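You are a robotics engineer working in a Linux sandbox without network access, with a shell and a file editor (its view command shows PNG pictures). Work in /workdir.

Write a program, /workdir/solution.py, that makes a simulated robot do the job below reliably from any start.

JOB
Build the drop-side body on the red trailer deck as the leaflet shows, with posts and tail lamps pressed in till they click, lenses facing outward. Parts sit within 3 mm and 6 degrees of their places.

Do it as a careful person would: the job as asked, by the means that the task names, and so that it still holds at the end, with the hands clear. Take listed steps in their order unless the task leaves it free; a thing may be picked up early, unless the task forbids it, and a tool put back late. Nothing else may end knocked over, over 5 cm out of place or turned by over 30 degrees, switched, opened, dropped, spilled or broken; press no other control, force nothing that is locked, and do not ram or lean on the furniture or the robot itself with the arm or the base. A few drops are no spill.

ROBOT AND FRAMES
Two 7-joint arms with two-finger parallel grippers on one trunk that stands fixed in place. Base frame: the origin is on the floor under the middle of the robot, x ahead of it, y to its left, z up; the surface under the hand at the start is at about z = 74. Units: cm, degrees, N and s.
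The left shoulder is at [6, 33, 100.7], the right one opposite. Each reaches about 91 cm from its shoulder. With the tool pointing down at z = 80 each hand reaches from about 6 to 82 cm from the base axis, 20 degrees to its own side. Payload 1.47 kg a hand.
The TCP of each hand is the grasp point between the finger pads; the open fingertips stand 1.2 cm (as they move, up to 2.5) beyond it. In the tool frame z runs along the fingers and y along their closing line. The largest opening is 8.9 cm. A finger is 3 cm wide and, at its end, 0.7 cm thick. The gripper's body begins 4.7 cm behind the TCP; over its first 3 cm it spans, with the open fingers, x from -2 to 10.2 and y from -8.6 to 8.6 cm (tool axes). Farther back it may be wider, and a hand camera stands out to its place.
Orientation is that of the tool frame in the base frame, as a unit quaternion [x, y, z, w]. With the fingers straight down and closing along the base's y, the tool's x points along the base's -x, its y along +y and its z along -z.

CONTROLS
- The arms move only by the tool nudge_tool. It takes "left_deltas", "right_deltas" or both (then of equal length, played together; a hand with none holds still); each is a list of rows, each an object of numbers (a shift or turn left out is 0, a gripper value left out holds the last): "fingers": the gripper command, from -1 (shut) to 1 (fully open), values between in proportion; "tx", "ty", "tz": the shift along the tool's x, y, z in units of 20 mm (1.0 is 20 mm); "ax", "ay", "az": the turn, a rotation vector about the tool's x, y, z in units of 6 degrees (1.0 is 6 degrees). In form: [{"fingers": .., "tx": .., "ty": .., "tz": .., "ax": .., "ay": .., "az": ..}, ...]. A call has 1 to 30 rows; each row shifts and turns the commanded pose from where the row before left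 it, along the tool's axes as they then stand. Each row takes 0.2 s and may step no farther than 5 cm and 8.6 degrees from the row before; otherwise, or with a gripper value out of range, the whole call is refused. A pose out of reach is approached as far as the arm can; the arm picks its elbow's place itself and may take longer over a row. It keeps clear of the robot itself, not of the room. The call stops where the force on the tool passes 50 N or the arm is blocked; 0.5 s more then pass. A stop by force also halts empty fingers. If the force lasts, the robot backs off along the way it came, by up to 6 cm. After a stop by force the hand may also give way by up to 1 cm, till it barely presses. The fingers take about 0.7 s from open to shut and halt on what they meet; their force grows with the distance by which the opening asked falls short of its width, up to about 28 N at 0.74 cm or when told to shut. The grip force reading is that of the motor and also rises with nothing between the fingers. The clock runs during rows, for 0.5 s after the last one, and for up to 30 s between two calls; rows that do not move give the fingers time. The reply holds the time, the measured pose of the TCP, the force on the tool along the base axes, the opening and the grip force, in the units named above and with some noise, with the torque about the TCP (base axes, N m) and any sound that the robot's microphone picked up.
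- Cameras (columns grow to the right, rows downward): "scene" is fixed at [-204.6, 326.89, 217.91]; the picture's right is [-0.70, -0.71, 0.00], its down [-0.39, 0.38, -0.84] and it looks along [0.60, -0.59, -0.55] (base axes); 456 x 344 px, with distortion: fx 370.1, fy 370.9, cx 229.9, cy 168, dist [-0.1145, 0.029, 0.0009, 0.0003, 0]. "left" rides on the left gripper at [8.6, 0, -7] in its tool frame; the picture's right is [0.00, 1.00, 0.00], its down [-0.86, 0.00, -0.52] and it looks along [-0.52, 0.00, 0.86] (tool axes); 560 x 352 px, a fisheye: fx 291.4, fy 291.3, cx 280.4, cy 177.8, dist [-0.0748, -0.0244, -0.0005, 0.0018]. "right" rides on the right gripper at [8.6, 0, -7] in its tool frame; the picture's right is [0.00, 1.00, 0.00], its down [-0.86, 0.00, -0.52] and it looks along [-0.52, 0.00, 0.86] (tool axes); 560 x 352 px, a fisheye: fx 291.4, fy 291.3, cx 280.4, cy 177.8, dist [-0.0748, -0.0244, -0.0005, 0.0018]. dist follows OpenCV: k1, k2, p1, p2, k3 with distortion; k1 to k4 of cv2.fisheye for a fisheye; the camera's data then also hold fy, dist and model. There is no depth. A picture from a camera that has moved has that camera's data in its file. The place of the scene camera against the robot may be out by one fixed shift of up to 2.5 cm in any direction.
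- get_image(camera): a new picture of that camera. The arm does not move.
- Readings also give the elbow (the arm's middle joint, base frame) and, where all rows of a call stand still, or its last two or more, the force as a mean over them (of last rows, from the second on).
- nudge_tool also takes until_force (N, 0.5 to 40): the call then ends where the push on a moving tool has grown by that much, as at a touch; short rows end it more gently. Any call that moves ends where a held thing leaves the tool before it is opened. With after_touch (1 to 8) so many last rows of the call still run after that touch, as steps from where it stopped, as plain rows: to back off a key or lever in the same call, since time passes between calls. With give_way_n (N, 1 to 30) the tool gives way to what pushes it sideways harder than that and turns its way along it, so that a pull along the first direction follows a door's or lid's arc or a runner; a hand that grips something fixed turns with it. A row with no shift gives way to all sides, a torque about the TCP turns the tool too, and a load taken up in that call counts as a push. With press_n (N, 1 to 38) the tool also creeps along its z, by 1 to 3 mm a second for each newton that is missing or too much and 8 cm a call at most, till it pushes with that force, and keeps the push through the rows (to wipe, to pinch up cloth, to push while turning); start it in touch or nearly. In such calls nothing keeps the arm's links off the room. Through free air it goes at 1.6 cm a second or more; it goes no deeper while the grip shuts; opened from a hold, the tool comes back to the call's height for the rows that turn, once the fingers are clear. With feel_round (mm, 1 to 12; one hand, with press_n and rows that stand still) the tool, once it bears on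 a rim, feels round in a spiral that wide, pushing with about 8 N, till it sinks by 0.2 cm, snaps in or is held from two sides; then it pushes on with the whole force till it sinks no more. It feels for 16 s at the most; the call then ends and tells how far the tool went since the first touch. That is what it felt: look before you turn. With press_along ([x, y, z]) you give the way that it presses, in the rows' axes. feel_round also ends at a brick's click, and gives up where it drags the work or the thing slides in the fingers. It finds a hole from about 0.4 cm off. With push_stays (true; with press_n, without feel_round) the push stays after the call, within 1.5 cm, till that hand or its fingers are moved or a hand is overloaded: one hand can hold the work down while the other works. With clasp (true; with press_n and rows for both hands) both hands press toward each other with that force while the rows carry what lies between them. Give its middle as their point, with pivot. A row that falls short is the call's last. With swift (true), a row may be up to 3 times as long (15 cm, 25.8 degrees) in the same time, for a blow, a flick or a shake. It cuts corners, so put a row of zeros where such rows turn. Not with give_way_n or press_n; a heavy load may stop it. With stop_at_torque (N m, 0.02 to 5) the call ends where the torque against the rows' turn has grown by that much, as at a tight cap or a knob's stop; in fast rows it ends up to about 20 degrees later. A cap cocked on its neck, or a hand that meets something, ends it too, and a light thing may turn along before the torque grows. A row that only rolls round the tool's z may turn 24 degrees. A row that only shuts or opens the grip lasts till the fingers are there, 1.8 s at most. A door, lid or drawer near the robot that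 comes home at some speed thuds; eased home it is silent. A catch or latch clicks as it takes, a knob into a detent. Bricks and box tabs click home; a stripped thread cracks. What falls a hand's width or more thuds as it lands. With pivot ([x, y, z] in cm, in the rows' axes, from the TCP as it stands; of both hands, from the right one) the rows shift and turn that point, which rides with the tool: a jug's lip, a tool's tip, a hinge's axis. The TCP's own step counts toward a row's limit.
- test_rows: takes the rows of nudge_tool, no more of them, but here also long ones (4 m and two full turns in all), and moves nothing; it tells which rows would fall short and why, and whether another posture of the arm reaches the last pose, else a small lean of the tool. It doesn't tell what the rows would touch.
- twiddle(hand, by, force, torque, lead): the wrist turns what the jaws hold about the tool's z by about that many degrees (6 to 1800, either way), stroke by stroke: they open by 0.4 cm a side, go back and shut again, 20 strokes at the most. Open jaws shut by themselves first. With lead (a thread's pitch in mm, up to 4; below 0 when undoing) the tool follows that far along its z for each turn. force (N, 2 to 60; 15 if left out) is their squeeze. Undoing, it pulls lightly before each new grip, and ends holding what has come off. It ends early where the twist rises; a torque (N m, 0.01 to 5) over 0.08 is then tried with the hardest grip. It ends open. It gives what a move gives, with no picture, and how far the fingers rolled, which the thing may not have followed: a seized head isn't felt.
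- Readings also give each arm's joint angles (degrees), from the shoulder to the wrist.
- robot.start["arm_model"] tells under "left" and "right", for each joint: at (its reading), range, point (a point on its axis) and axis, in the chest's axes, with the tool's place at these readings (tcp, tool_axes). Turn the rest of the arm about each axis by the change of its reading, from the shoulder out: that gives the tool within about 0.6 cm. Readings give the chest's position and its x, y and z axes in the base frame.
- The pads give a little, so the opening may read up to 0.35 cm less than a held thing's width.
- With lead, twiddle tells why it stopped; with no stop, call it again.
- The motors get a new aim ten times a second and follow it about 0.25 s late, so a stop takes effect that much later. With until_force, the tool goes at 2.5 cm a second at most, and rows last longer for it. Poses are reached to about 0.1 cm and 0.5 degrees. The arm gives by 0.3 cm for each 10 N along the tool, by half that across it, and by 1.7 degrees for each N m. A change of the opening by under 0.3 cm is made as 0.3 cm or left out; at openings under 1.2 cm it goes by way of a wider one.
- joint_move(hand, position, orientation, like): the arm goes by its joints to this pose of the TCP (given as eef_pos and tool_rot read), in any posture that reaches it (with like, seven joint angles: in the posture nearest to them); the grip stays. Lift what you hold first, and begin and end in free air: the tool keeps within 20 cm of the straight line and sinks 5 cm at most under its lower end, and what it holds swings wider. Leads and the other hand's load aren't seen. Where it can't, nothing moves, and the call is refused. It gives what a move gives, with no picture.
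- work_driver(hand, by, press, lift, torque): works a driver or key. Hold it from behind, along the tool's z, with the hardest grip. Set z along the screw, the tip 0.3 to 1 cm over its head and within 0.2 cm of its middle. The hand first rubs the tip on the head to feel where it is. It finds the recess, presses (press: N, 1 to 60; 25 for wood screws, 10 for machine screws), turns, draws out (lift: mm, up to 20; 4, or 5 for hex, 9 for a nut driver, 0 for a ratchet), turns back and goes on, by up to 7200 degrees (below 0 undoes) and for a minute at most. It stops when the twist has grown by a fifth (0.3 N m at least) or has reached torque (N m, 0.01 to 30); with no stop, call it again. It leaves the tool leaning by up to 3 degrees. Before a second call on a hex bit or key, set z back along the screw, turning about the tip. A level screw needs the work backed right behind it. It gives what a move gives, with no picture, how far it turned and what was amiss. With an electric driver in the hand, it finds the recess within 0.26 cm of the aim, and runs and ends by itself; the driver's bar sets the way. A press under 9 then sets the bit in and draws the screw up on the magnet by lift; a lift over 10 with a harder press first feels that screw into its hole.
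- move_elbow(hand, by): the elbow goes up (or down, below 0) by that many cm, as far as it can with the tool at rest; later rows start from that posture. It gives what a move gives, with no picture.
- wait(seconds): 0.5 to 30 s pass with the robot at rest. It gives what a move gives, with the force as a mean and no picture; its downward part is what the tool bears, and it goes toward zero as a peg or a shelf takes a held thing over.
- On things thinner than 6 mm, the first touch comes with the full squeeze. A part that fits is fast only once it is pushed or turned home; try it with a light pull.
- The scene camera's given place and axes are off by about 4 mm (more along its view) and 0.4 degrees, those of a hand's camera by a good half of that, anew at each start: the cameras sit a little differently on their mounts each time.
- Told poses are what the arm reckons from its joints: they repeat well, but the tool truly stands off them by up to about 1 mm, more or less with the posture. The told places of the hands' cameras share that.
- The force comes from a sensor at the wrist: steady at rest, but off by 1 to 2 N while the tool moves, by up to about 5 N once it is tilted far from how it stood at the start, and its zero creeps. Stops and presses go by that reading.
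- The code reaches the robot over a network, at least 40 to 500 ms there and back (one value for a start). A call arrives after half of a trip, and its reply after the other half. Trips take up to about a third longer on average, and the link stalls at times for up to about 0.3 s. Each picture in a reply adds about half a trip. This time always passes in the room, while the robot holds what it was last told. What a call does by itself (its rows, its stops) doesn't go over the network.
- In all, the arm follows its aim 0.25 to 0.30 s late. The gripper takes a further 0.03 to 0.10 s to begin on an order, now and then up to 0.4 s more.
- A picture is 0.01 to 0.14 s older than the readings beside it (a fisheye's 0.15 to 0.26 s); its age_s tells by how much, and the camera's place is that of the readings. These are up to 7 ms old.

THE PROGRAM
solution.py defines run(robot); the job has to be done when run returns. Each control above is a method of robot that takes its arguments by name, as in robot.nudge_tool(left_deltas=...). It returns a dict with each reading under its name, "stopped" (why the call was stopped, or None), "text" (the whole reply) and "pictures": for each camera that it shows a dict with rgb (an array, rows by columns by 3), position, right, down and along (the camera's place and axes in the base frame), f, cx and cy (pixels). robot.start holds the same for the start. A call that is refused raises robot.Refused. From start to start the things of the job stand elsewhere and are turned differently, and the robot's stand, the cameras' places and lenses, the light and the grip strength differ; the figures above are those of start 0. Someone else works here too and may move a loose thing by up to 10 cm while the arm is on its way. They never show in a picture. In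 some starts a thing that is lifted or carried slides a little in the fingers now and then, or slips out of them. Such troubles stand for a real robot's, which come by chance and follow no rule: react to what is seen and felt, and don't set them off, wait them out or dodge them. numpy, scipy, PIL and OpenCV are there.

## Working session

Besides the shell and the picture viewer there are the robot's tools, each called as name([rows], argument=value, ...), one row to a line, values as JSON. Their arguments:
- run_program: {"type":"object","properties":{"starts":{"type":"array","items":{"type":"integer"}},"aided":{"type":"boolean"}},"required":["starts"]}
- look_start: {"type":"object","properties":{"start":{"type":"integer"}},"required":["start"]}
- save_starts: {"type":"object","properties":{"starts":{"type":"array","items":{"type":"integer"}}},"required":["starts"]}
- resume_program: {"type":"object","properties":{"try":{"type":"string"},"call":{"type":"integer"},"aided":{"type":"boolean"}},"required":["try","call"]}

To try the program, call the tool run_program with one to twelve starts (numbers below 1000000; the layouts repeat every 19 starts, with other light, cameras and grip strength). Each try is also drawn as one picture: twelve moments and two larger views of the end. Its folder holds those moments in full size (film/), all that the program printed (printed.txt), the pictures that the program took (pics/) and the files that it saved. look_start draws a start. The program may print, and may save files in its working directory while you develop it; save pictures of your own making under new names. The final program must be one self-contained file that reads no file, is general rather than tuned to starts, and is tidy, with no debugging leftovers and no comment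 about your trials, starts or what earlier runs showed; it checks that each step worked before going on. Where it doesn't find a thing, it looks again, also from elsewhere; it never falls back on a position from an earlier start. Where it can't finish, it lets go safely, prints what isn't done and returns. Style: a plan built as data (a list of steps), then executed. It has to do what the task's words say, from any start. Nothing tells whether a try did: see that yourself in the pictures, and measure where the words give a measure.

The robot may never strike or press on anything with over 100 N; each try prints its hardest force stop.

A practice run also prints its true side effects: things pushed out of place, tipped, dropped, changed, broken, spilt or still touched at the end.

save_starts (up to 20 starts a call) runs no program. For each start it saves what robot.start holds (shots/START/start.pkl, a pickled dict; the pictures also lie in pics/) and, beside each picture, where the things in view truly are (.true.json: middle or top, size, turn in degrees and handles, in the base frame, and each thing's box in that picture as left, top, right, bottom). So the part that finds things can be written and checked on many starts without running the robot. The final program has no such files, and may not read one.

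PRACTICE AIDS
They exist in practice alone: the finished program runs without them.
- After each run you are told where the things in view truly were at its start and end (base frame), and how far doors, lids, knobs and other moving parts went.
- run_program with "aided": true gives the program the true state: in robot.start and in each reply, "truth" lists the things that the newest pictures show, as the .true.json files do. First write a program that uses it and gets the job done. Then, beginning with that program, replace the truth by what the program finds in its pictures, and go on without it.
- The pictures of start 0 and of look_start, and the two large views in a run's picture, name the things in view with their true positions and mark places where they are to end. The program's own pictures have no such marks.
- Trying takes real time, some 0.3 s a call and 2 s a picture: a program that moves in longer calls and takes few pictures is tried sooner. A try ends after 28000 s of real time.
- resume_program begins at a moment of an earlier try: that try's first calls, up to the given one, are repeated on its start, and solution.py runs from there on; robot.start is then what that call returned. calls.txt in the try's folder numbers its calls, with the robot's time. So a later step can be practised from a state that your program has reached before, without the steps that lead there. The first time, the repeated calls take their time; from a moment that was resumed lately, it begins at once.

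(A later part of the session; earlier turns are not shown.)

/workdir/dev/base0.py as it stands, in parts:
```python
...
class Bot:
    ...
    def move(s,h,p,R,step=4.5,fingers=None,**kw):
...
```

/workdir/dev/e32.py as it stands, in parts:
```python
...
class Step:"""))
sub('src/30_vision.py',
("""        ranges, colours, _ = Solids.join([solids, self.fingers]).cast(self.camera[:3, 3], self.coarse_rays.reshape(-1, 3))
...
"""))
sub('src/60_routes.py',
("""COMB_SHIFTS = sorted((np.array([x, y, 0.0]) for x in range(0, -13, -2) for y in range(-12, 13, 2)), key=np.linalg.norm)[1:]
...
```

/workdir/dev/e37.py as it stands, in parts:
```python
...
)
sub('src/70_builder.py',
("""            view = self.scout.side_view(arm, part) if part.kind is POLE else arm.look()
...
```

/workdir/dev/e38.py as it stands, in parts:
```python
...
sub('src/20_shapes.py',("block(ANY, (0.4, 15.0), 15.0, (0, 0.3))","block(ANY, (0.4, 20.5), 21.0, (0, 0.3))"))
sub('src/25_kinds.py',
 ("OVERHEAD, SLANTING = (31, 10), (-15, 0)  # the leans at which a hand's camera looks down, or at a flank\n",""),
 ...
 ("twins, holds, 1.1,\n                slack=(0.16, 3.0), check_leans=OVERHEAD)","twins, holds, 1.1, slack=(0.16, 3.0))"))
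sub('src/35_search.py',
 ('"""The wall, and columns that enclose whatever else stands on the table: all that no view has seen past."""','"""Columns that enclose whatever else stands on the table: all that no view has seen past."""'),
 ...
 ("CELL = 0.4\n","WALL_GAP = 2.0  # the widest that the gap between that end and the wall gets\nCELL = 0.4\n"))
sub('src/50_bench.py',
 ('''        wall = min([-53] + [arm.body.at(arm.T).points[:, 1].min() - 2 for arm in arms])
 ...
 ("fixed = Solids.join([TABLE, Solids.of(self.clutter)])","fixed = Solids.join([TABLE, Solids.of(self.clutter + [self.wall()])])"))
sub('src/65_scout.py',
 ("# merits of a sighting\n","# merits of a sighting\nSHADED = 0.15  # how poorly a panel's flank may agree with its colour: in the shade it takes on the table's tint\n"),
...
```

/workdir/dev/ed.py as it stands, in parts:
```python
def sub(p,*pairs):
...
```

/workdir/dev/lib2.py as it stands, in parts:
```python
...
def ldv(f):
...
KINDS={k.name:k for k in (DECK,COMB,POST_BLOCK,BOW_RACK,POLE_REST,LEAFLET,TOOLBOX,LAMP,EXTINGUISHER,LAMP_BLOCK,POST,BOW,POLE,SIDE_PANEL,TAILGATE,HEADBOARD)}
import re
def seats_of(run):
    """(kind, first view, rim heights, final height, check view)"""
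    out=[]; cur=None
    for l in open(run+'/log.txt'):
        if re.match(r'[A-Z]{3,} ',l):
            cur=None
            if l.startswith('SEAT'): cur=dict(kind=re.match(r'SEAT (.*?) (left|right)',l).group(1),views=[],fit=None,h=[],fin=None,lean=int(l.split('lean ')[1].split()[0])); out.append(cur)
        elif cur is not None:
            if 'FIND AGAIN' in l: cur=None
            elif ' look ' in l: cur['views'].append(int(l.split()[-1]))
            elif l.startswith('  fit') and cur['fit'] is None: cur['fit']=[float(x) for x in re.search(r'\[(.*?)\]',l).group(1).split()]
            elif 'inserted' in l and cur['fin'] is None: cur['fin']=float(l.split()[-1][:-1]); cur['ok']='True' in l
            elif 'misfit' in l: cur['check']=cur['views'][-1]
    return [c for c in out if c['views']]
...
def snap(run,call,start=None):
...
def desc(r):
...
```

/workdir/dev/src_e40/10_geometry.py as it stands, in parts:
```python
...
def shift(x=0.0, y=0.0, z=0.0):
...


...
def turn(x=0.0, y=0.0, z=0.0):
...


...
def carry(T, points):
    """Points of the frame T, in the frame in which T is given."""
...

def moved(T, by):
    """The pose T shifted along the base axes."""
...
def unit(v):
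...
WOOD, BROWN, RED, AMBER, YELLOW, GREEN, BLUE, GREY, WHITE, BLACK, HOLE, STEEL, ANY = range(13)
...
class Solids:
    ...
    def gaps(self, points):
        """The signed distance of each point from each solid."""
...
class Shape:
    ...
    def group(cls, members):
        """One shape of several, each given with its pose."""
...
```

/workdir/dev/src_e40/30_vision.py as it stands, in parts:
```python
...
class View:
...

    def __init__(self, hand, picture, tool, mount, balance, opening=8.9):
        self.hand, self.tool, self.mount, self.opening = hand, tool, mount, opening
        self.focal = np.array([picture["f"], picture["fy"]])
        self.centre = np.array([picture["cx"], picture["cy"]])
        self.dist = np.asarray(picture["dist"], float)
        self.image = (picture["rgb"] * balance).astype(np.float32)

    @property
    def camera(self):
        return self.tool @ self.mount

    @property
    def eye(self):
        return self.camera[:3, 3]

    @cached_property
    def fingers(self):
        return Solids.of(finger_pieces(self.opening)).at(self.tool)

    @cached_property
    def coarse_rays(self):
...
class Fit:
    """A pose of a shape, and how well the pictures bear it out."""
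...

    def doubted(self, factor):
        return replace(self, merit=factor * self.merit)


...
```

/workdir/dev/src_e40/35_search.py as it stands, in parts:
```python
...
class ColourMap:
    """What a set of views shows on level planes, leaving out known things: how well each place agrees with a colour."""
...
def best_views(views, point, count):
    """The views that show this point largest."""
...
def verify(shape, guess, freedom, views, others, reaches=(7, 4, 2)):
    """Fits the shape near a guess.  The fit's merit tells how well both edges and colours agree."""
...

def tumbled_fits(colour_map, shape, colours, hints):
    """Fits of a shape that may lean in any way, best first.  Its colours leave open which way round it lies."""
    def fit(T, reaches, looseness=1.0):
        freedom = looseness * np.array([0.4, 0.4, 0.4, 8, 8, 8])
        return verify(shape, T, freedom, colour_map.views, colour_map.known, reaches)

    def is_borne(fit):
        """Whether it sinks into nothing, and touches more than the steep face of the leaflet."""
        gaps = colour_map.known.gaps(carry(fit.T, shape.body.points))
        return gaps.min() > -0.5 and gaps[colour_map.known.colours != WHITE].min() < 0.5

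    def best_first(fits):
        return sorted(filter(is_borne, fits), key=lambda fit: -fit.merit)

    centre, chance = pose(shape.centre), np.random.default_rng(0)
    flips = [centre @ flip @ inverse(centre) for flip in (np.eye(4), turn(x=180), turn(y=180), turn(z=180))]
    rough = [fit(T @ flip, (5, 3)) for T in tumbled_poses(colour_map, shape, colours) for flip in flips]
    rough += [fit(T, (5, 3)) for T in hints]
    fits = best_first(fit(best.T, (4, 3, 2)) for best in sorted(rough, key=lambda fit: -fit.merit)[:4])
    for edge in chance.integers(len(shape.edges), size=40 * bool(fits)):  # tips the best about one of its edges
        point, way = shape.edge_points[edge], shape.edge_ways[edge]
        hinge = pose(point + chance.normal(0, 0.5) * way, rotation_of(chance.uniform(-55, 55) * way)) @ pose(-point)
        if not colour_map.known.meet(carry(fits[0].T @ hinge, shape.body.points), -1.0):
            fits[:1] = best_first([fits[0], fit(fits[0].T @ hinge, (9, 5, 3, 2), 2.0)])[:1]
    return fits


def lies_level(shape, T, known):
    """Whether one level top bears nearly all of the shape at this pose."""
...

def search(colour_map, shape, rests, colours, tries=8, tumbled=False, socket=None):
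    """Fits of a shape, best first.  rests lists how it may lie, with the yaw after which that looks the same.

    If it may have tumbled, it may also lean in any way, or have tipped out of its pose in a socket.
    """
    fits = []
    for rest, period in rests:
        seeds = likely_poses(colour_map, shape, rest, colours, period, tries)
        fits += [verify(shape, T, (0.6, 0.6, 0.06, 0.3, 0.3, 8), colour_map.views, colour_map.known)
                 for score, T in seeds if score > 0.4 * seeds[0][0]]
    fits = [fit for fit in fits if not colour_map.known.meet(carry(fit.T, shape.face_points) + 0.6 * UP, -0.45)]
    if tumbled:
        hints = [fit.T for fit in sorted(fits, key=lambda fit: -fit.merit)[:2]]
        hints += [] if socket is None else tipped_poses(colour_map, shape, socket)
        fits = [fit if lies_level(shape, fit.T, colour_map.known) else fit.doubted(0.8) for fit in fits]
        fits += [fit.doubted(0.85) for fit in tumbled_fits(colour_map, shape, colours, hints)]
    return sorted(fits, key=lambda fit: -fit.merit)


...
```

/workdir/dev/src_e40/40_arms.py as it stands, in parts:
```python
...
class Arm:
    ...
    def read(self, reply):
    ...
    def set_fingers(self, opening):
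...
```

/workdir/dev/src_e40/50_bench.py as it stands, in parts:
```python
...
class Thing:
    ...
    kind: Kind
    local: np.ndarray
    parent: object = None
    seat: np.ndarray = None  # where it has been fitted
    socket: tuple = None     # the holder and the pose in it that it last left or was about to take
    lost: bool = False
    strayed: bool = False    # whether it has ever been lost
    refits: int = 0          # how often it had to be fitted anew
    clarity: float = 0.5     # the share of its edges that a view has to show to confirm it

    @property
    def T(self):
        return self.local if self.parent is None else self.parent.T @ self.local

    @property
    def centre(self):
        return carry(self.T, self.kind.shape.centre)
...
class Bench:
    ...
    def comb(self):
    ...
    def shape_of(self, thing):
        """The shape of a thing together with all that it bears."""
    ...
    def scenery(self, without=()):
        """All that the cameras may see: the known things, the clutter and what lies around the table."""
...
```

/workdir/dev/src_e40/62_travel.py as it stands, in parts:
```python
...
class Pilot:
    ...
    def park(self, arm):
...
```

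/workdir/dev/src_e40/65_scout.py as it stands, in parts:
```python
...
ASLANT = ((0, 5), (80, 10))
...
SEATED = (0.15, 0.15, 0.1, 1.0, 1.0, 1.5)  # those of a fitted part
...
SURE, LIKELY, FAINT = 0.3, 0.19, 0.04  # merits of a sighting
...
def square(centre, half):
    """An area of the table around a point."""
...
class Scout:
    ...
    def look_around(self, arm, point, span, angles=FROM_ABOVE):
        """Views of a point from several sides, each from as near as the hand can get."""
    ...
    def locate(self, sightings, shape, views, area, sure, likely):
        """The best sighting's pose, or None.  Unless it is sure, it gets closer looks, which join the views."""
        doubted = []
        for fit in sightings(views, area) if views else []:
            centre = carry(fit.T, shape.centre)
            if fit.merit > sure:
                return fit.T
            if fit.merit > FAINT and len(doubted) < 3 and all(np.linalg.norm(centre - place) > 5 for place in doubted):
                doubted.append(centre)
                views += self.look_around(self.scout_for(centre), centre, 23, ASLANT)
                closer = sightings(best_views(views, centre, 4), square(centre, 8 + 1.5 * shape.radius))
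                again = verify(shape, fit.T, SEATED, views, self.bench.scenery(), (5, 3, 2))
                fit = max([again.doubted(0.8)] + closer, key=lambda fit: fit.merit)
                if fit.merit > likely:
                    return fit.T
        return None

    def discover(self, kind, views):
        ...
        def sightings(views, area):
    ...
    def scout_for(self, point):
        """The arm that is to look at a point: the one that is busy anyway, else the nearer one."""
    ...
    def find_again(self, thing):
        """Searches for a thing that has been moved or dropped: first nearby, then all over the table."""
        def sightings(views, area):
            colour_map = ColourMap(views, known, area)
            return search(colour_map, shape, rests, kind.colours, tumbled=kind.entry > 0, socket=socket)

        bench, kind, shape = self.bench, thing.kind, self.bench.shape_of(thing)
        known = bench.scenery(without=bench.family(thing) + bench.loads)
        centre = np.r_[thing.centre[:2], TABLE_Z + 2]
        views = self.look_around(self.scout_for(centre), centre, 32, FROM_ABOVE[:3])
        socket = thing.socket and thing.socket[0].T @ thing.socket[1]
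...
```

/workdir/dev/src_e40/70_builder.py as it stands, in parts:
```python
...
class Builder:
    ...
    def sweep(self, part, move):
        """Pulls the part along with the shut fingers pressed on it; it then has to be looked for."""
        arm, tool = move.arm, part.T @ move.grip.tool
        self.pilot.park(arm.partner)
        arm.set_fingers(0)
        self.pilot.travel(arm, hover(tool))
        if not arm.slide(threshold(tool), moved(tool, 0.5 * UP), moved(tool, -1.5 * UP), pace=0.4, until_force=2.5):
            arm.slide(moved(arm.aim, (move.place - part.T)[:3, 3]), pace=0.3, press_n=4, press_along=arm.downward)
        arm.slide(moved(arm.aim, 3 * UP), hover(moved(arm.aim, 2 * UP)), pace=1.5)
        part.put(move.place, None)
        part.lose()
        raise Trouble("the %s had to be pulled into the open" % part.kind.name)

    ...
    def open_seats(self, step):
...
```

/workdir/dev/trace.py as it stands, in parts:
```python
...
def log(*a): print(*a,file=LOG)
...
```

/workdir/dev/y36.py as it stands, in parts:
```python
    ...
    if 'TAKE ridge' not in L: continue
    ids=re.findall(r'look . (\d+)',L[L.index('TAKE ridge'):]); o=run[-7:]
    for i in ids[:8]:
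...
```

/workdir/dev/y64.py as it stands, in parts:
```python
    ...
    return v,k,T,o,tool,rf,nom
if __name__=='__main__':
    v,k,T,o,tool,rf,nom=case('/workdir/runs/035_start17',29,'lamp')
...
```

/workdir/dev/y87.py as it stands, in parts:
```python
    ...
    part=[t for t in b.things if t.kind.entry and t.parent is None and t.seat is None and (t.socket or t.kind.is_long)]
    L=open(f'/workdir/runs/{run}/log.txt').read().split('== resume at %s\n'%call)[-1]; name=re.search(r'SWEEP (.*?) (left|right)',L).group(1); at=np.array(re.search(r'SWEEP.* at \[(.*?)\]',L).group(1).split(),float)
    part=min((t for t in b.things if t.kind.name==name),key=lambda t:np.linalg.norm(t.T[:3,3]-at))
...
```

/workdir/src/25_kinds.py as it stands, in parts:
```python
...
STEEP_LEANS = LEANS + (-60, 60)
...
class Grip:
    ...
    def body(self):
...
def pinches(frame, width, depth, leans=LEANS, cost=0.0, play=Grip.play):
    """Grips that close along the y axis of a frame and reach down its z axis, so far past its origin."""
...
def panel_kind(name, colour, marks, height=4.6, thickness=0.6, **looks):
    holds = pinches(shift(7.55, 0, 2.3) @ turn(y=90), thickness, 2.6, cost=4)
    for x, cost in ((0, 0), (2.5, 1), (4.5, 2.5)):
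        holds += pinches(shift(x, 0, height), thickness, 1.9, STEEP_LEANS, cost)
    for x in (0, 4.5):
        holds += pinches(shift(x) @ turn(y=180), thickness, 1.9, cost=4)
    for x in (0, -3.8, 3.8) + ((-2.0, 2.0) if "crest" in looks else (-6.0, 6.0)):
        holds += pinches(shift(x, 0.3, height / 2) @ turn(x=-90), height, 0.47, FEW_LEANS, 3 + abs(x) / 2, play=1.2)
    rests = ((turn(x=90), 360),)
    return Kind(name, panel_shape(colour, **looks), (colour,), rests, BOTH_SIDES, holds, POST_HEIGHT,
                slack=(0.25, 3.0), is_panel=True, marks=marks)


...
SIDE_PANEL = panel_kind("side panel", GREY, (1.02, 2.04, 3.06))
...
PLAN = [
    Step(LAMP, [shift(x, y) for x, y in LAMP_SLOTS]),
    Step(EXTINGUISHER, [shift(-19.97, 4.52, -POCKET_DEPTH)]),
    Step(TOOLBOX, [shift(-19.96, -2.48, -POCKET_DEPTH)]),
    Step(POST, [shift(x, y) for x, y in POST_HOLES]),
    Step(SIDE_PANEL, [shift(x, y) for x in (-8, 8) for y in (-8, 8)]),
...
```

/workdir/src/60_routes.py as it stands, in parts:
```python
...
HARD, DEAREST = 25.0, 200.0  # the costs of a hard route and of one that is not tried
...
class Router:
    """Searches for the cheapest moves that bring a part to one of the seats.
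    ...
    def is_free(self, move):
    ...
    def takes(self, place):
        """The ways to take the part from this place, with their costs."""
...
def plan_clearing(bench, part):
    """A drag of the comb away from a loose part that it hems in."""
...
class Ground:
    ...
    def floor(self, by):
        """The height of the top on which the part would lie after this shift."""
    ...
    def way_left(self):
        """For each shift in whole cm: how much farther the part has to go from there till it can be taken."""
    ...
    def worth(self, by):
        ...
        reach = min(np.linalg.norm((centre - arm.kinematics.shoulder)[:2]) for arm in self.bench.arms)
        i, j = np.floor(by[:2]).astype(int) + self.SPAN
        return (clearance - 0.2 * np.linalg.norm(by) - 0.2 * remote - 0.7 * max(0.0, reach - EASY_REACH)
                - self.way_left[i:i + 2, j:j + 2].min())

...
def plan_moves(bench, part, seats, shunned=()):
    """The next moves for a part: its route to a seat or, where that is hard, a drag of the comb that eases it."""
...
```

```bash
cd /workdir; PYTHONPATH=dev python - <<'E'
from ed import sub
sub('src/30_vision.py',('''    def doubted(self, factor):''','''    @property
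    def weight(self):
        """Its merit, lessened if it rests on little edge, as a part that is made up of shadows does."""
        return self.merit * self.amount / (self.amount + 15)

    def doubted(self, factor):'''))
sub('src/35_search.py',('''tries=8, tumbled=False, socket=None):''','''tries=8, tumbled=False, socket=None, hints=()):'''),
('''    If it may have tumbled, it may also lean in any way, or have tipped out of its pose in a socket.
''','''    If it may have tumbled, it may also lean in any way, as hinted or not, or have tipped out of its pose in a socket.
'''),
('''        hints = [fit.T for fit in sorted(fits, key=lambda fit: -fit.merit)[:2]]
''','''        hints = [*hints] + [fit.T for fit in sorted(fits, key=lambda fit: -fit.merit)[:2]]
'''))
sub('src/65_scout.py',('''        """The best sighting's pose, or None.  Unless it is sure, it gets closer looks, which join the views."""
        doubted = []
        for fit in sightings(views, area) if views else []:
            centre = carry(fit.T, shape.centre)
            if fit.merit > sure:
                return fit.T
            if fit.merit > FAINT and len(doubted) < 3 and all(np.linalg.norm(centre - place) > 5 for place in doubted):
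                doubted.append(centre)
                views += self.look_around(self.scout_for(centre), centre, 23, ASLANT)
                closer = sightings(best_views(views, centre, 4), square(centre, 8 + 1.5 * shape.radius))
                again = verify(shape, fit.T, SEATED, views, self.bench.scenery(), (5, 3, 2))
                fit = max([again.doubted(0.8)] + closer, key=lambda fit: fit.merit)
                if fit.merit > likely:
                    return fit.T
        return None
''','''        """The best sighting's pose, or None.  Unless it is sure, it and its rivals get closer looks, as more views."""
        doubted, best = [], Fit(None)
        for fit in sightings(views, area) if views else []:
            centre = carry(fit.T, shape.centre)
            if fit.merit > sure:
                return fit.T
            is_rival = fit.merit > FAINT and fit.weight > 0.5 * best.weight
            if is_rival and len(doubted) < 3 and all(np.linalg.norm(centre - place) > 5 for place in doubted):
                doubted.append(centre)
                views += self.look_around(self.scout_for(centre), centre, 23, ASLANT)
                closer = sightings(best_views(views, centre, 4), square(centre, 8 + 1.5 * shape.radius))
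                closer += [verify(shape, fit.T, SEATED, views, self.bench.scenery(), (5, 3, 2)).doubted(0.8)]
                best = max([best] + [fit for fit in closer if fit.merit > likely], key=lambda fit: fit.weight)
        return best.T
'''),
('''            colour_map = ColourMap(views, known, area)
            return search(colour_map, shape, rests, kind.colours, tumbled=kind.entry > 0, socket=socket)

        bench, kind, shape = self.bench, thing.kind, self.bench.shape_of(thing)
''','''            colour_map = ColourMap(views, known, area)
            fits = search(colour_map, shape, rests, kind.colours, tumbled=kind.entry > 0, socket=socket, hints=hints)
            hints[1:] = [fit.T for fit in fits[:3]]
            return fits

        bench, kind, shape, hints = self.bench, thing.kind, self.bench.shape_of(thing), [thing.T]
'''))
E
cd dev; cat > y92.py <<'E'
from lib2 import *
def extra(kind,height,thick):
    holds=list(kind.holds)+pinches(shift(7.2,0,height),thick,1.7,STEEP_LEANS,8,play=1.2)
    kind.holds=holds; kind.__dict__.pop('grips',None)
if sys.argv[1]=='x': extra(SIDE_PANEL,4.6,.6)
for c in map(int,sys.argv[2:]):
    B=snap('050_start146',c); b=B.bench; step=PLAN[4]; seats=B.open_seats(step)
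    for p in [t for t in b.things if t.kind is SIDE_PANEL and t.seat is None]:
        t0=time.time(); ms=plan_moves(b,p,seats); R=Router(b,p,seats)
        tk=R.takes(p.T); print(c,p.centre,type(p.parent).__name__,desc(ms),[m.place[:3,3] for m in ms if m.act=='drag'],'reach',sum(c<DEAREST for c,m in tk),'room',sum(R.is_free(m[0]) for c,m in tk if m[0].arm.hand=='left'),'both',sum(R.is_free(m[0]) for c,m in tk if c<DEAREST),'%.1f'%(time.time()-t0))
        if p.parent is None: print('   clearing',[m.place[:3,3]-b.comb.T[:3,3] for m in plan_clearing(b,p)])
E
export OMP_NUM_THREADS=1; python y92.py o 344 409 > /tmp/o1 & python y92.py x 344 409 495; wait; echo; cat /tmp/o1; grep -n -A16 "^def hand_body" ../src/*.py | cut -d- -f3- ; grep -n "^WRIST\|^HALF_FINGER" ../src/*.py
```

```text
344 [69.74 30.87 77.35] NoneType  [] reach 11 room 0 both 0 0.4
   clearing []
344 [71.23 32.85 76.99] Thing tL45-oL32-tR13-sR0 [] reach 130 room 9 both 9 1.0
409 [69.85 29.97 77.04] NoneType  [] reach 12 room 0 both 0 0.4
   clearing []
409 [71.23 32.85 76.99] Thing tL30-oL23-tR7-sR0 [] reach 130 room 13 both 13 1.0
495 [70.1  29.84 75.03] NoneType  [] reach 154 room 0 both 0 0.9
   clearing []
495 [70.19 29.93 77.12] NoneType  [] reach 12 room 0 both 0 0.4
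   clearing []

344 [69.74 30.87 77.35] NoneType  [] reach 11 room 0 both 0 0.4
   clearing []
344 [71.23 32.85 76.99] Thing  [] reach 104 room 0 both 0 0.4
409 [69.85 29.97 77.04] NoneType  [] reach 12 room 0 both 0 0.4
   clearing []
409 [71.23 32.85 76.99] Thing  [] reach 104 room 0 both 0 0.4
../src/20_shapes.py:138:def hand_body(opening, shut_to=None):
    """The room that a hand needs: itself with a margin that is narrow at the fingers and wider behind them."""
    pieces = finger_pieces(opening, shut_to) + housing_pieces()
    margins = [0.1] * 4 + [0.3] * 2 + [0.6] * (len(pieces) - 6)
    shape = Shape.of([(frame, half + margin, colour, is_round)
                      for (frame, half, colour, is_round), margin in zip(pieces, margins)], 1.0)
    return Body(shape.solids, np.vstack([shape.edge_points, shape.face_points]))
../src/20_shapes.py:112:HALF_FINGER = 1.5
../src/40_arms.py:5:WRIST = 24.7  # how far the wrist's middle lies behind the TCP
```

```bash
cd /workdir; PYTHONPATH=dev python - <<'E'
from ed import sub
sub('src/25_kinds.py',('''    for x in (0, 4.5):
        holds += pinches(shift(x) @ turn(y=180), thickness, 1.9, cost=4)
''','''    holds += pinches(shift(7.2, 0, 4.6), 0.6, 1.7, STEEP_LEANS, cost=12, play=1.2)  # a corner that juts out of a pile
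    for x in (0, 4.5):
        holds += pinches(shift(x) @ turn(y=180), thickness, 1.9, cost=4)
'''))
sub('src/50_bench.py',('''    clarity: float = 0.5 ''','''    pulls: tuple = ()        # from where and which way the fingertips have tried to pull it
    clarity: float = 0.5 '''))
sub('src/60_routes.py',('''        i, j = np.floor(by[:2]).astype(int) + self.SPAN
''','''        futile = sum(np.linalg.norm(at - self.part.centre) < 1.5 and way @ unit(by) > 0.7 for at, way in self.part.pulls)
        i, j = np.floor(by[:2]).astype(int) + self.SPAN
'''),('''                - self.way_left[i:i + 2, j:j + 2].min())''','''                - 8 * futile - self.way_left[i:i + 2, j:j + 2].min())'''))
sub('src/70_builder.py',('''        arm, tool = move.arm, part.T @ move.grip.tool
        self.pilot.park(arm.partner)
        arm.set_fingers(0)
''','''        arm, tool, by = move.arm, part.T @ move.grip.tool, (move.place - part.T)[:3, 3]
        part.pulls += ((part.centre, unit(by)),)
        self.pilot.park(arm.partner)
        arm.set_fingers(0)
'''),('''moved(arm.aim, (move.place - part.T)[:3, 3]), pace=0.3''','''moved(arm.aim, by), pace=0.3'''))
E
awk 'length>120{print FILENAME": "FNR": "length}' src/*.py; ./build.sh dev/trace.py; grep -c REFUSED runs/050_start146/log.txt runs/050_start144/log.txt; sed -n '326,332p' runs/050_start146/calls.txt | cut -c1-120; grep -n "#32[6-9]" runs/050_start146/log.txt | cut -c1-100; echo /workdir/runs/050_start146/s_0329.pkl > dev/resume.txt; echo 2 > dev/limit.txt
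```

```text
src/60_routes.py: 286: 121
2923 solution.py
runs/050_start146/log.txt:0
runs/050_start144/log.txt:0
326 698.4 s nudge_tool
327 700.3 s nudge_tool
328 702.1 s nudge_tool
329 703.5 s joint_move
330 705.0 s nudge_tool
331 707.7 s joint_move
332 707.9 s get_image
494:   #326 t698 l fing0.0 [68.14 30.42 79.97] e [-0.08 0.01 0.04] 0.4 F [-3.  0.  1.] w0.59  
495:   #327 t700 l slide u9 [68.22 30.39 82.95] e [0.00 -0.02 0.02] 0.1 F [-0.  0. -0.] w0.56  
497:   #328 t702 l slide [68.22 30.43 92.95] e [0.00 0.02 -0.04] 0.1 F [-0.  0. -1.] w0.56  
499:   #329 t704 l DROP [67.75 26.16 92.95] e [0.00 0.00 0.00] 0.0 F [-1. -1.  0.] w0.00 stopped (le
```

resume_program(try="050_start146", call=329)

```text
start 146: the program ran to its end; ended at 1999 s after 312 calls; force stops 0; side effects: none; picture: runs/051_start146/film.png
truly, at the start (base frame, cm): trailer deck middle [56.9, -1.0, 76.3], turned -79.0 degrees; side panel middle [61.2, 32.8, 77.1], turned -90.0 degrees; side panel middle [64.5, 32.8, 77.1], turned -90.0 degrees; side panel middle [67.8, 32.8, 77.1], turned -90.0 degrees; side panel middle [71.1, 32.8, 77.1], turned -90.0 degrees; striped tailgate middle [74.4, 32.8, 77.1], turned -90.0 degrees; headboard middle [77.7, 32.8, 78.2], turned -90.0 degrees; roof bow middle [48.7, -39.5, 79.0], turned -59.0 degrees; roof bow middle [52.2, -37.4, 79.0], turned -59.0 degrees; roof bow middle [55.6, -35.4, 79.0], turned -59.0 degrees; ridge pole middle [75.9, 4.2, 77.4], turned -92.0 degrees; model toolbox middle [54.0, 42.9, 75.5], turned 97.0 degrees; body post middle [68.9, -30.0, 78.5], turned -106.0 degrees; body post middle [73.6, -31.4, 78.5], turned -106.0 degrees; body post middle [67.6, -34.6, 78.5], turned -106.0 degrees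; body post middle [72.2, -36.0, 78.5], turned -106.0 degrees
truly, at the end (base frame, cm): trailer deck middle [56.8, -1.0, 76.3], turned -79.0 degrees; side panel middle [47.6, 4.8, 80.9], turned -79.0 degrees; side panel middle [63.3, 7.9, 80.9], turned 101.0 degrees; side panel middle [70.2, 31.5, 77.4], turned -90.0 degrees; side panel middle [72.1, 32.9, 77.1], turned -90.0 degrees; striped tailgate middle [75.4, 33.0, 77.1], turned -90.0 degrees; headboard middle [78.5, 33.0, 78.2], turned -90.0 degrees; roof bow middle [48.7, -39.5, 79.0], turned -59.0 degrees; roof bow middle [52.2, -37.4, 79.0], turned -59.0 degrees; roof bow middle [55.6, -35.4, 79.0], turned -59.0 degrees; ridge pole middle [75.9, 4.2, 77.4], turned -92.0 degrees; model toolbox middle [50.5, 17.6, 79.3], turned 101.0 degrees; model fire extinguisher middle [57.4, 19.0, 79.9], turned 116.0 degrees; body post middle [64.8, 0.1, 81.1], turned -79.0 degrees; body post middle [61.6, 15.8, 81.1], turned -169.0 degrees; body post middle [49.1, -3.1, 81.1], turned -79.0 degrees
Trying again: the side panel was not in its place
Trying again: the side panel had to be pulled into the open
Trying again: the side panel had to be pulled into the open
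Trying again: the side panel had to be pulled into the open
Trying again: the side panel had to be pulled into the open
Trying again: the side panel had to be pulled into the open
Trying again: the side panel had to be pulled into the open
Trying again: the side panel had to be pulled into the open
Trying again: the side panel had to be pulled into the open
Trying again: the side panel was not where it had been
Trying again: the side panel had to be pulled into the open
Trying again: the side panel had to be pulled into the open
Stopped: the side panel had to be pulled into the open.
Not done: 2 x side panel.
Not done: 1 x tailgate.
Not done: 1 x headboard.
Not done: 3 x roof bow.
Not done: 1 x ridge pole.
```

```bash
cd /workdir; cat runs/051_start146/log.txt | cut -c1-170 | grep  "^[A-Z]\|TROUBLE\|FOUND\|search\|resume\|fit panel\|fit side panel.*] 0.[0-7]" | grep -v INSPECT| head -90; sed -n '/^TAKE/,/TROUBLE/p' runs/051_start146/log.txt | head -20; sed -n '/^SWEEP/,/TROUBLE/p' runs/051_start146/log.txt | grep "u2.5\|p4" | cut -c1-150
```

```text
== resume at 329
  search 0.67 0.63 0.32 [70.2 30.9 77. ]
  search 0.52 0.50 0.36 [70.  30.9 75.1]
  FOUND [70.01 30.86 75.07] up [0.00 0.87 0.49] NoneType truth None
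== resume at 344
TAKE side panel left lean 0 at [71.23 32.85 74.69] real 524
  fit panel comb [0.19 -0.05 -0.01 0.00 0.00 -0.03] 0.65 361
  fit side panel [-0.06 0.10 0.00 -0.06 -0.01 0.08] 0.20 62
  TROUBLE the side panel was not in its place
== resume at 348
  search 0.75 0.59 0.59 [71.7 32.9 76.7]
  search 0.55 0.35 0.35 [70.8 32.9 77.5]
  FOUND [70.83 32.87 77.49] up [-0.02 0.47 0.88] NoneType truth None
== resume at 367
SWEEP side panel left lean 0 at [69.76 37.83 75.45] real 617
  TROUBLE the side panel had to be pulled into the open
== resume at 373
  search 0.38 0.38 0.38 [71.8 35.3 82.9]
  search 0.06 0.05 0.04 [71.2 29.3 75. ]
  search 0.37 0.21 0.21 [71.1 32.9 78.4]
  FOUND [71.13 32.89 78.38] up [-0.05 -0.38 0.92] NoneType truth None
== resume at 398
SWEEP side panel left lean 0 at [67.25 33.01 76.26] real 776
  TROUBLE the side panel had to be pulled into the open
== resume at 403
  search 0.19 0.19 0.14 [71.8 30.2 75. ]
  search 0.48 0.31 0.31 [70.3 31.2 78.3]
  FOUND [70.30 31.16 78.27] up [0.00 0.75 0.66] NoneType truth None
== resume at 422
SWEEP side panel left lean 0 at [66.45 33.29 76.76] real 887
  TROUBLE the side panel had to be pulled into the open
== resume at 428
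  search 0.51 0.50 0.49 [72.2 34.9 77.4]
  search 0.07 0.05 0.04 [71.3 28.9 75. ]
  search 0.37 0.22 0.22 [71.  33.8 78.6]
  FOUND [70.97 33.75 78.64] up [-0.09 -0.45 0.89] NoneType truth None
== resume at 453
SWEEP side panel left lean 0 at [67.86 26.22 76.59] real 1043
  TROUBLE the side panel had to be pulled into the open
== resume at 457
  search 0.12 0.09 0.09 [71.  33.3 78.8]
  search 0.53 0.34 0.34 [70.9 33.  77.6]
  FOUND [70.90 33.02 77.61] up [-0.06 0.43 0.90] NoneType truth None
== resume at 475
SWEEP side panel left lean 0 at [72.52 34.40 75.54] real 1145
  TROUBLE the side panel had to be pulled into the open
== resume at 480
  search 0.63 0.59 0.59 [72.  31.7 78.1]
  search 0.49 0.38 0.35 [71.6 31.9 79. ]
  FOUND [71.60 31.87 78.96] up [0.24 -0.42 0.87] NoneType truth None
== resume at 497
SWEEP side panel left lean 0 at [66.61 38.28 76.95] real 1285
  TROUBLE the side panel had to be pulled into the open
== resume at 501
  search 0.74 0.52 0.32 [72.3 33.2 76.5]
  search 0.50 0.13 0.11 [71.3 33.2 77.7]
  search 0.49 0.26 0.26 [71.4 31.8 77.7]
  FOUND [71.28 33.15 77.69] up [0.02 -0.53 0.85] NoneType truth None
== resume at 522
SWEEP side panel left lean 0 at [69.28 36.03 75.74] real 1455
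  TROUBLE the side panel had to be pulled into the open
== resume at 527
  search 0.13 0.10 0.09 [71.8 32.8 75. ]
  search 0.10 0.06 0.05 [70.8 34.5 75. ]
  search 0.34 0.19 0.18 [71.5 31.5 78.9]
  FOUND [71.55 31.50 78.92] up [0.04 -0.44 0.90] NoneType truth None
== resume at 556
SWEEP side panel left lean 0 at [67.01 27.89 76.85] real 1607
  TROUBLE the side panel had to be pulled into the open
== resume at 560
  search 0.68 0.54 0.48 [72.7 33.1 78.1]
  search 0.10 0.08 0.08 [72.  30.8 75. ]
  search 0.38 0.21 0.20 [71.5 33.  79.1]
  FOUND [71.54 32.95 79.14] up [-0.33 -0.44 0.84] NoneType truth None
== resume at 581
TAKE side panel left lean 72 at [70.48 33.65 77.22] real 1721
  fit side panel [0.00 0.01 0.00 0.00 0.00 -0.09] 0.17 75
  TROUBLE the side panel was not where it had been
== resume at 585
  search 0.74 0.61 0.50 [72.3 33.2 76.9]
  search 0.52 0.38 0.31 [71.4 32.7 77.6]
  FOUND [71.43 32.68 77.63] up [0.05 -0.46 0.89] NoneType truth None
== resume at 603
SWEEP side panel left lean 0 at [70.38 27.59 75.59] real 1868
  TROUBLE the side panel had to be pulled into the open
== resume at 608
  search 0.56 0.56 0.55 [72.2 33.6 82.3]
  search 0.40 0.31 0.12 [72.4 32.5 79.3]
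  search 0.45 0.27 0.26 [71.1 32.8 77.4]
  FOUND [71.12 32.85 77.38] up [0.02 0.60 0.80] NoneType truth None
TAKE side panel left lean 0 at [71.23 32.85 74.69] real 524
   #345 t758 l fing2.2 [47.46 18.84 95.60] e [0.03 0.01 -0.03] 0.2 F [1. 1. 1.] w2.23  
   #346 t761 l swing [69.22 32.85 90.36] e [-0.01 -0.00 0.04] 0.3 F [-0.  0. -0.] w2.23  
   #347 t762 l slide u7 [69.20 32.85 87.86] e [-0.03 -0.00 -0.03] 0.3 F [-0.  0. -0.] w2.23  
   #348 look l 008
  fit panel comb [0.19 -0.05 -0.01 0.00 0.00 -0.03] 0.65 361
  fit side panel [-0.06 0.10 0.00 -0.06 -0.01 0.08] 0.20 62
  TROUBLE the side panel was not in its place
TAKE side panel left lean 72 at [70.48 33.65 77.22] real 1721
   #582 t1736 l fing5.8 [47.43 18.87 95.66] e [0.03 0.01 0.04] 0.2 F [ 1.  1. -0.] w5.80  
   #583 t1740 l swing [63.27 36.21 94.17] e [0.03 0.01 -0.01] 0.2 F [ 2. -1.  2.] w5.80  
   #584 t1744 l slide u7 [63.22 36.20 86.75] e [-0.02 -0.00 -0.02] 0.2 F [ 2. -1.  2.] w5.80  
   #585 look l 090
  fit side panel [0.00 0.01 0.00 0.00 0.00 -0.09] 0.17 75
  TROUBLE the side panel was not where it had been
   #371 t858 l slide u2.5 [71.51 32.15 81.85] e [-0.01 -0.02 1.20] 0.1 F [-0.  0.  0.] w0.00 stopped in row 25 (left): UF 
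   #372 t862 l slide p4 [71.36 37.24 81.85] e [-0.16 0.07 0.00] 0.3 F [-0. -1.  3.] w0.00  
   #401 t985 l slide u2.5 [71.95 33.58 81.84] e [-0.06 0.05 0.09] 0.2 F [-0.  0.  1.] w0.00 stopped in row 26 (left): UF 
   #402 t988 l slide p4 [68.97 33.53 81.15] e [-0.04 0.00 -0.70] 0.2 F [ 0.  0. -0.] w0.00  
   #426 t1082 l slide u2.5 [70.83 31.92 81.88] e [-0.05 0.02 1.50] 0.3 F [-1.  1.  1.] w0.00 stopped in row 24 (left): UF 
   #427 t1084 l slide p4 [68.76 34.01 80.39] e [0.01 -0.01 -1.49] 0.2 F [0. 0. 0.] w0.00  
   #456 t1207 l slide u2.5 [71.95 34.31 81.91] e [-0.07 -0.01 -0.03] 0.1 F [ 0.  0. -0.] w0.00  
   #478 t1296 l slide u2.5 [71.48 32.37 81.86] e [-0.03 -0.03 1.03] 0.3 F [0. 1. 0.] w0.00 stopped in row 25 (left): UF 
   #479 t1299 l slide p4 [74.00 33.84 81.74] e [-0.10 -0.06 -0.11] 0.4 F [-3. -1.  3.] w0.00  
   #500 t1400 l slide u2.5 [72.56 31.12 82.43] e [-0.04 -0.05 -0.05] 0.4 F [ 0.  0. -1.] w0.00  
   #525 t1528 l slide u2.5 [72.46 32.38 81.88] e [-0.04 -0.04 1.03] 0.2 F [-0.  0. -1.] w0.00 stopped in row 25 (left): UF 
   #526 t1531 l slide p4 [71.73 35.23 81.79] e [0.00 -0.09 -0.10] 0.2 F [ 1. -1.  2.] w0.00  
   #559 t1650 l slide u2.5 [72.51 30.82 82.19] e [-0.04 -0.01 -0.03] 0.3 F [ 0.  0. -1.] w0.00  
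   #606 t1852 l slide u2.5 [71.98 31.98 81.85] e [-0.11 -0.04 1.03] 0.1 F [ 1.  0. -1.] w0.00 stopped in row 25 (left): UF 
   #607 t1857 l slide p4 [72.14 27.16 82.04] e [0.05 0.14 0.20] 0.2 F [1. 3. 5.] w0.00  
   #638 t1990 l slide u2.5 [71.75 33.55 81.87] e [-0.04 -0.00 1.86] 0.2 F [ 0.  0. -0.] w0.00 stopped in row 23 (left): UF 
   #639 t1994 l slide p4 [71.69 38.47 82.00] e [-0.10 -0.08 0.13] 0.3 F [ 1. -2.  6.] w0.00  
```

```bash
cd /workdir; rm -f dev/limit.txt; PYTHONPATH=dev python - <<'E'
from ed import sub
sub('src/60_routes.py',('''        futile = sum(np.linalg.norm(at - self.part.centre) < 1.5 and way @ unit(by) > 0.7 for at, way in self.part.pulls)
''','''        tried = [way for origin, way in self.part.pulls if np.linalg.norm(origin - self.part.centre) < 1.5]
'''),('''- 8 * futile - self''','''- 8 * sum(way @ unit(by) > 0.7 for way in tried) - self'''))
sub('src/35_search.py',('''def tumbled_fits(''','''def is_buried(shape, T, known):
    """Whether much of the shape at this pose is inside known things, be they ever so thin."""
    return (known.gaps(carry(T, shape.body.points)).min(axis=0) < -0.2).mean() > 0.12


def tumbled_fits('''),
('''        return gaps.min() > -0.5 and gaps[colour_map.known.colours != WHITE].min() < 0.5
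''','''        touches = gaps[colour_map.known.colours != WHITE].min() < 0.5
        return touches and gaps.min() > -0.5 and not is_buried(shape, fit.T, colour_map.known)
'''),
('''        fits = [fit if lies_level(shape, fit.T, colour_map.known) else fit.doubted(0.8) for fit in fits]
''','''        fits = [fit if lies_level(shape, fit.T, colour_map.known) else fit.doubted(0.8)
                for fit in fits if not is_buried(shape, fit.T, colour_map.known)]
'''))
E
cd dev; cat > y93.py <<'E'
from lib2 import *
import re
# replays find_again on the logged views
def cases(run):
    L=open(f'/workdir/runs/{run}/log.txt').read().split('\n')
    for i,l in enumerate(L):
        if 'FIND AGAIN' in l or (l.startswith('== resume') and any('FIND AGAIN' in x for x in L[i-1:i])):
            if 'FIND AGAIN' not in l: continue
            call=int([x for x in L[i-2:i+2] if x.startswith('== resume')][0].split()[-1]); groups=[[]]
            for j in range(i+1,len(L)):
                m=re.search(r'look . (\d+)',L[j])
                if m: groups[-1].append(m.group(1))
                if 'search' in L[j]: groups.append([])
                if 'FOUND' in L[j]: break
            else: continue
            nxt=next((x.strip()[:40] for x in L[j:] if 'TROUBLE' in x or x.startswith(('SEAT','OFFER','REST'))),'')
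            if len(groups)==3 and 'NoneType' in L[j]: yield call,groups[:2],np.array(L[j].split('[')[1].split(']')[0].split(),float),nxt,l.split('AGAIN')[1].strip()
def replay(run,call,groups,was,nxt,name):
    B=snap(run,call); b=B.bench; thing=[t for t in b.things if t.lost and t.kind.name==name][0]; S=B.scout
    if not thing.kind.entry: return
    G=[[ldv(f'/workdir/runs/{run}/v_{i}.pkl') for i in g] for g in groups]; n=[0]
    def look(arm,p,span,angles=None):
        n[0]+=1; return G.pop(0) if G else []
    S.look_around=look; S.overview=lambda span:[]; res=[]
    S.note_place=lambda t,T,v:res.append(T); t0=time.time()
    try: S.find_again(thing)
    except Impasse: pass
    T=res[0] if res else thing.T; c=carry(T,thing.kind.shape.centre)
    print(run,call,name,'DIFF' if np.linalg.norm(c-was)>.4 or not res else 'same',c,was,'looks',n[0],'| then',nxt,'%.0fs'%(time.time()-t0),flush=True)
if __name__=='__main__':
    k=int(sys.argv[1]); C=[(os.path.basename(r),)+c for pat in sys.argv[2:] for r in sorted(glob.glob('/workdir/runs/'+pat.split(':')[0]+'*')) for c in cases(os.path.basename(r)) if ':' not in pat or str(c[0]) in pat.split(':')[1:]]
    print(len(C))
    for c in C[k::2]: replay(*c)
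E
sed -i 's/^import re/import re,os/' y93.py; export OMP_NUM_THREADS=1; A="051_start146:329 050_start146:329:350:415:479 050_start144"; timeout 200 python y93.py 0 $A > /tmp/o1 2>&1 & timeout 200 python y93.py 1 $A; wait; cat /tmp/o1
```

```text
Traceback (most recent call last):
  File "/workdir/dev/y93.py", line 31, in <module>
    k=int(sys.argv[1]); C=[(os.path.basename(r),)+c for pat in sys.argv[2:] for r in sorted(glob.glob('/workdir/runs/'+pat.split(':')[0]+'*')) for c in cases(os.path.basename(r)) if ':' not in pat or str(c[0]) in pat.split(':')[1:]]
                                                                                                                                                        ~~~~~^^^^^^^^^^^^^^^^^^^^^
  File "/workdir/dev/y93.py", line 9, in cases
    call=int([x for x in L[i-2:i+2] if x.startswith('== resume')][0].split()[-1]); groups=[[]]
             ~~~~~~~~~~~~~~~~~~~~~~~~~~~~~~~~~~~~~~~~~~~~~~~~~~~~^^^
IndexError: list index out of range
Traceback (most recent call last):
  File "/workdir/dev/y93.py", line 31, in <module>
    k=int(sys.argv[1]); C=[(os.path.basename(r),)+c for pat in sys.argv[2:] for r in sorted(glob.glob('/workdir/runs/'+pat.split(':')[0]+'*')) for c in cases(os.path.basename(r)) if ':' not in pat or str(c[0]) in pat.split(':')[1:]]
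                                                                                                                                                        ~~~~~^^^^^^^^^^^^^^^^^^^^^
  File "/workdir/dev/y93.py", line 9, in cases
    call=int([x for x in L[i-2:i+2] if x.startswith('== resume')][0].split()[-1]); groups=[[]]
             ~~~~~~~~~~~~~~~~~~~~~~~~~~~~~~~~~~~~~~~~~~~~~~~~~~~~^^^
IndexError: list index out of range
```

```bash
cd /workdir/dev; sed -i 's/for x in L\[i-2:i+2\]/for x in L[max(0,i-2):i+2]/' y93.py; export OMP_NUM_THREADS=1; A="051_start146:329 050_start146:329:350:415:479 050_start144"; timeout 200 python y93.py 0 $A > /tmp/o1 2>&1 & timeout 200 python y93.py 1 $A; wait; cat /tmp/o1
```

```text
7
050_start146 329 side panel same [69.73 30.87 77.35] [69.74 30.87 77.35] looks 2 | then TROUBLE the side panel had to be pulled  40s
050_start146 415 side panel DIFF [69.74 29.96 77.09] [70.1  29.84 75.03] looks 2 | then TROUBLE the fingers missed the side pane 42s
050_start144 72 tail lamp DIFF [46.6  35.69 74.6 ] [80.18 29.46 74.6 ] looks 3 | then TROUBLE the panel comb had to be pulled  34s
7
051_start146 329 side panel DIFF [69.37 30.92 77.7 ] [70.01 30.86 75.07] looks 2 | then TROUBLE the side panel was not in its pl 41s
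050_start146 350 side panel same [69.63 30.69 77.43] [69.71 30.68 77.35] looks 2 | then TROUBLE the side panel had to be pulled  49s
050_start146 479 side panel DIFF [72.09 32.41 78.74] [70.19 29.93 77.12] looks 2 | then TROUBLE the side panel had to be pulled  44s
050_start144 97 tail lamp DIFF [57.5  39.81 78.44] [58.89 43.18 74.61] looks 3 | then  34s
```

```bash
cd /workdir; PYTHONPATH=dev python - <<'E'
from ed import sub
sub('src/30_vision.py',('self.merit * self.amount / (self.amount + 15)','self.merit * min(1.0, self.amount / 30)'))
sub('src/65_scout.py',('[fit for fit in closer if fit.merit > likely]','[fit for fit in closer if fit.weight > likely]'))
E
./build.sh; awk 'length>120{print FILENAME": "FNR": "length}' solution.py; sed -n 1,40p solution.py; grep -n -i "open(\|pickle\|debug\|TODO\|start [0-9]\|trial\|truth\|print(" solution.py; python - <<'E'
import ast,re
s=open('/workdir/solution.py').read(); t=ast.parse(s)
names=[n.name for n in ast.walk(t) if isinstance(n,(ast.FunctionDef,ast.ClassDef))]+[x.id for n in t.body if isinstance(n,ast.Assign) for tg in n.targets for x in ast.walk(tg) if isinstance(x,ast.Name)]+[a.asname or a.name for n in t.body if isinstance(n,(ast.Import,ast.ImportFrom)) for a in n.names]
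print('unused',[n for n in set(names) if len(re.findall(r'\b'+n+r'\b',s))<2])
E
cd dev; export OMP_NUM_THREADS=1; timeout 200 python y93.py 0 050_start144:72 049_start132:134 049_start133 > /tmp/o1 2>&1 & timeout 200 python y93.py 1 050_start144:72 049_start132:134 049_start133; wait; cat /tmp/o1
```

```text
2767 solution.py
"""Builds the drop-side body on the trailer deck, step by step as the leaflet shows.

PLAN lists the steps: which kind of part goes to which seats of the deck.  Every thing has a model made
of boxes and rods, which serves both to find it in the hand cameras' pictures and to keep clear of it.

  Bench    what is known to be where
  Scout    finds the things, and confirms or corrects their poses before and after every move
  Router   works out the moves that bring a part to its seat
  Pilot    takes a hand from place to place
  Builder  carries out the plan, checks each move and plans anew after a trouble

Lengths are in cm, angles in degrees, forces in N.  A pose is a 4 x 4 matrix.
"""
import heapq
import itertools
from collections import defaultdict
from contextlib import suppress
from dataclasses import dataclass, replace
from functools import cached_property, lru_cache, partial

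import cv2
import numpy as np
from scipy.ndimage import grey_erosion
from scipy.spatial.transform import Rotation

HANDS = ("left", "right")
TABLE_Z = 74.0
UP = np.array([0.0, 0.0, 1.0])


# ---------------------------------------------------------------- poses

def pose(position=(0, 0, 0), rotation=None):
    T = np.eye(4)
    T[:3, 3] = position
    if rotation is not None:
        T[:3, :3] = rotation
    return T


2444:                    print("The %s has come loose." % part.kind.name)
2697:                print("Trying again:", reason)
2763:        print("Stopped: %s." % reason)
2767:            print("Not done: %d x %s." % (len(builder.open_seats(step)), step.kind.name))
unused []
7
049_start132 134 tail lamp same [ 74.85 -13.51  79.23] [ 74.85 -13.51  79.23] looks 2 | then REST tail lamp right lean 15 at [46.26 4 31s
049_start133 148 tail lamp same [49.24 -0.03 74.39] [49.37 -0.04 74.31] looks 2 | then TROUBLE the tail lamp had to be pulled i 22s
049_start133 198 tail lamp same [45.85  2.81 74.6 ] [45.85  2.81 74.6 ] looks 2 | then OFFER tail lamp left lean 43 at [42.00 0 22s
7
050_start144 72 tail lamp DIFF [46.6  35.69 74.6 ] [80.18 29.46 74.6 ] looks 3 | then TROUBLE the panel comb had to be pulled  30s
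049_start133 115 tail lamp same [ 67.48 -25.69  80.09] [ 67.49 -25.68  80.2 ] looks 2 | then REST tail lamp right lean 0 at [45.90 0. 37s
049_start133 173 tail lamp same [46.48 -0.05 74.3 ] [46.48 -0.05 74.3 ] looks 2 | then TROUBLE the tail lamp had to be pulled i 21s
049_start133 476 headboard same [72.76 18.63 74.3 ] [72.76 18.63 74.3 ] looks 2 | then OFFER headboard left lean 41 at [43.71 3 23s
```

```bash
cd /workdir; rm -rf dev/src_e42; cp -r src dev/src_e42; cp solution.py dev/final_e42.py; cd dev; export OMP_NUM_THREADS=1; (nohup nice -n 19 sh -c 'python y93.py 0 048_start125 048_start128 046_start 043_start 049_start136 050_start142 050_start143 050_start145; python y93.py 1 048_start125 048_start128 046_start 043_start 049_start136 050_start142 050_start143 050_start145' > /tmp/reg.txt 2>&1 &); sleep 1; echo ok
```

```text
ok
```

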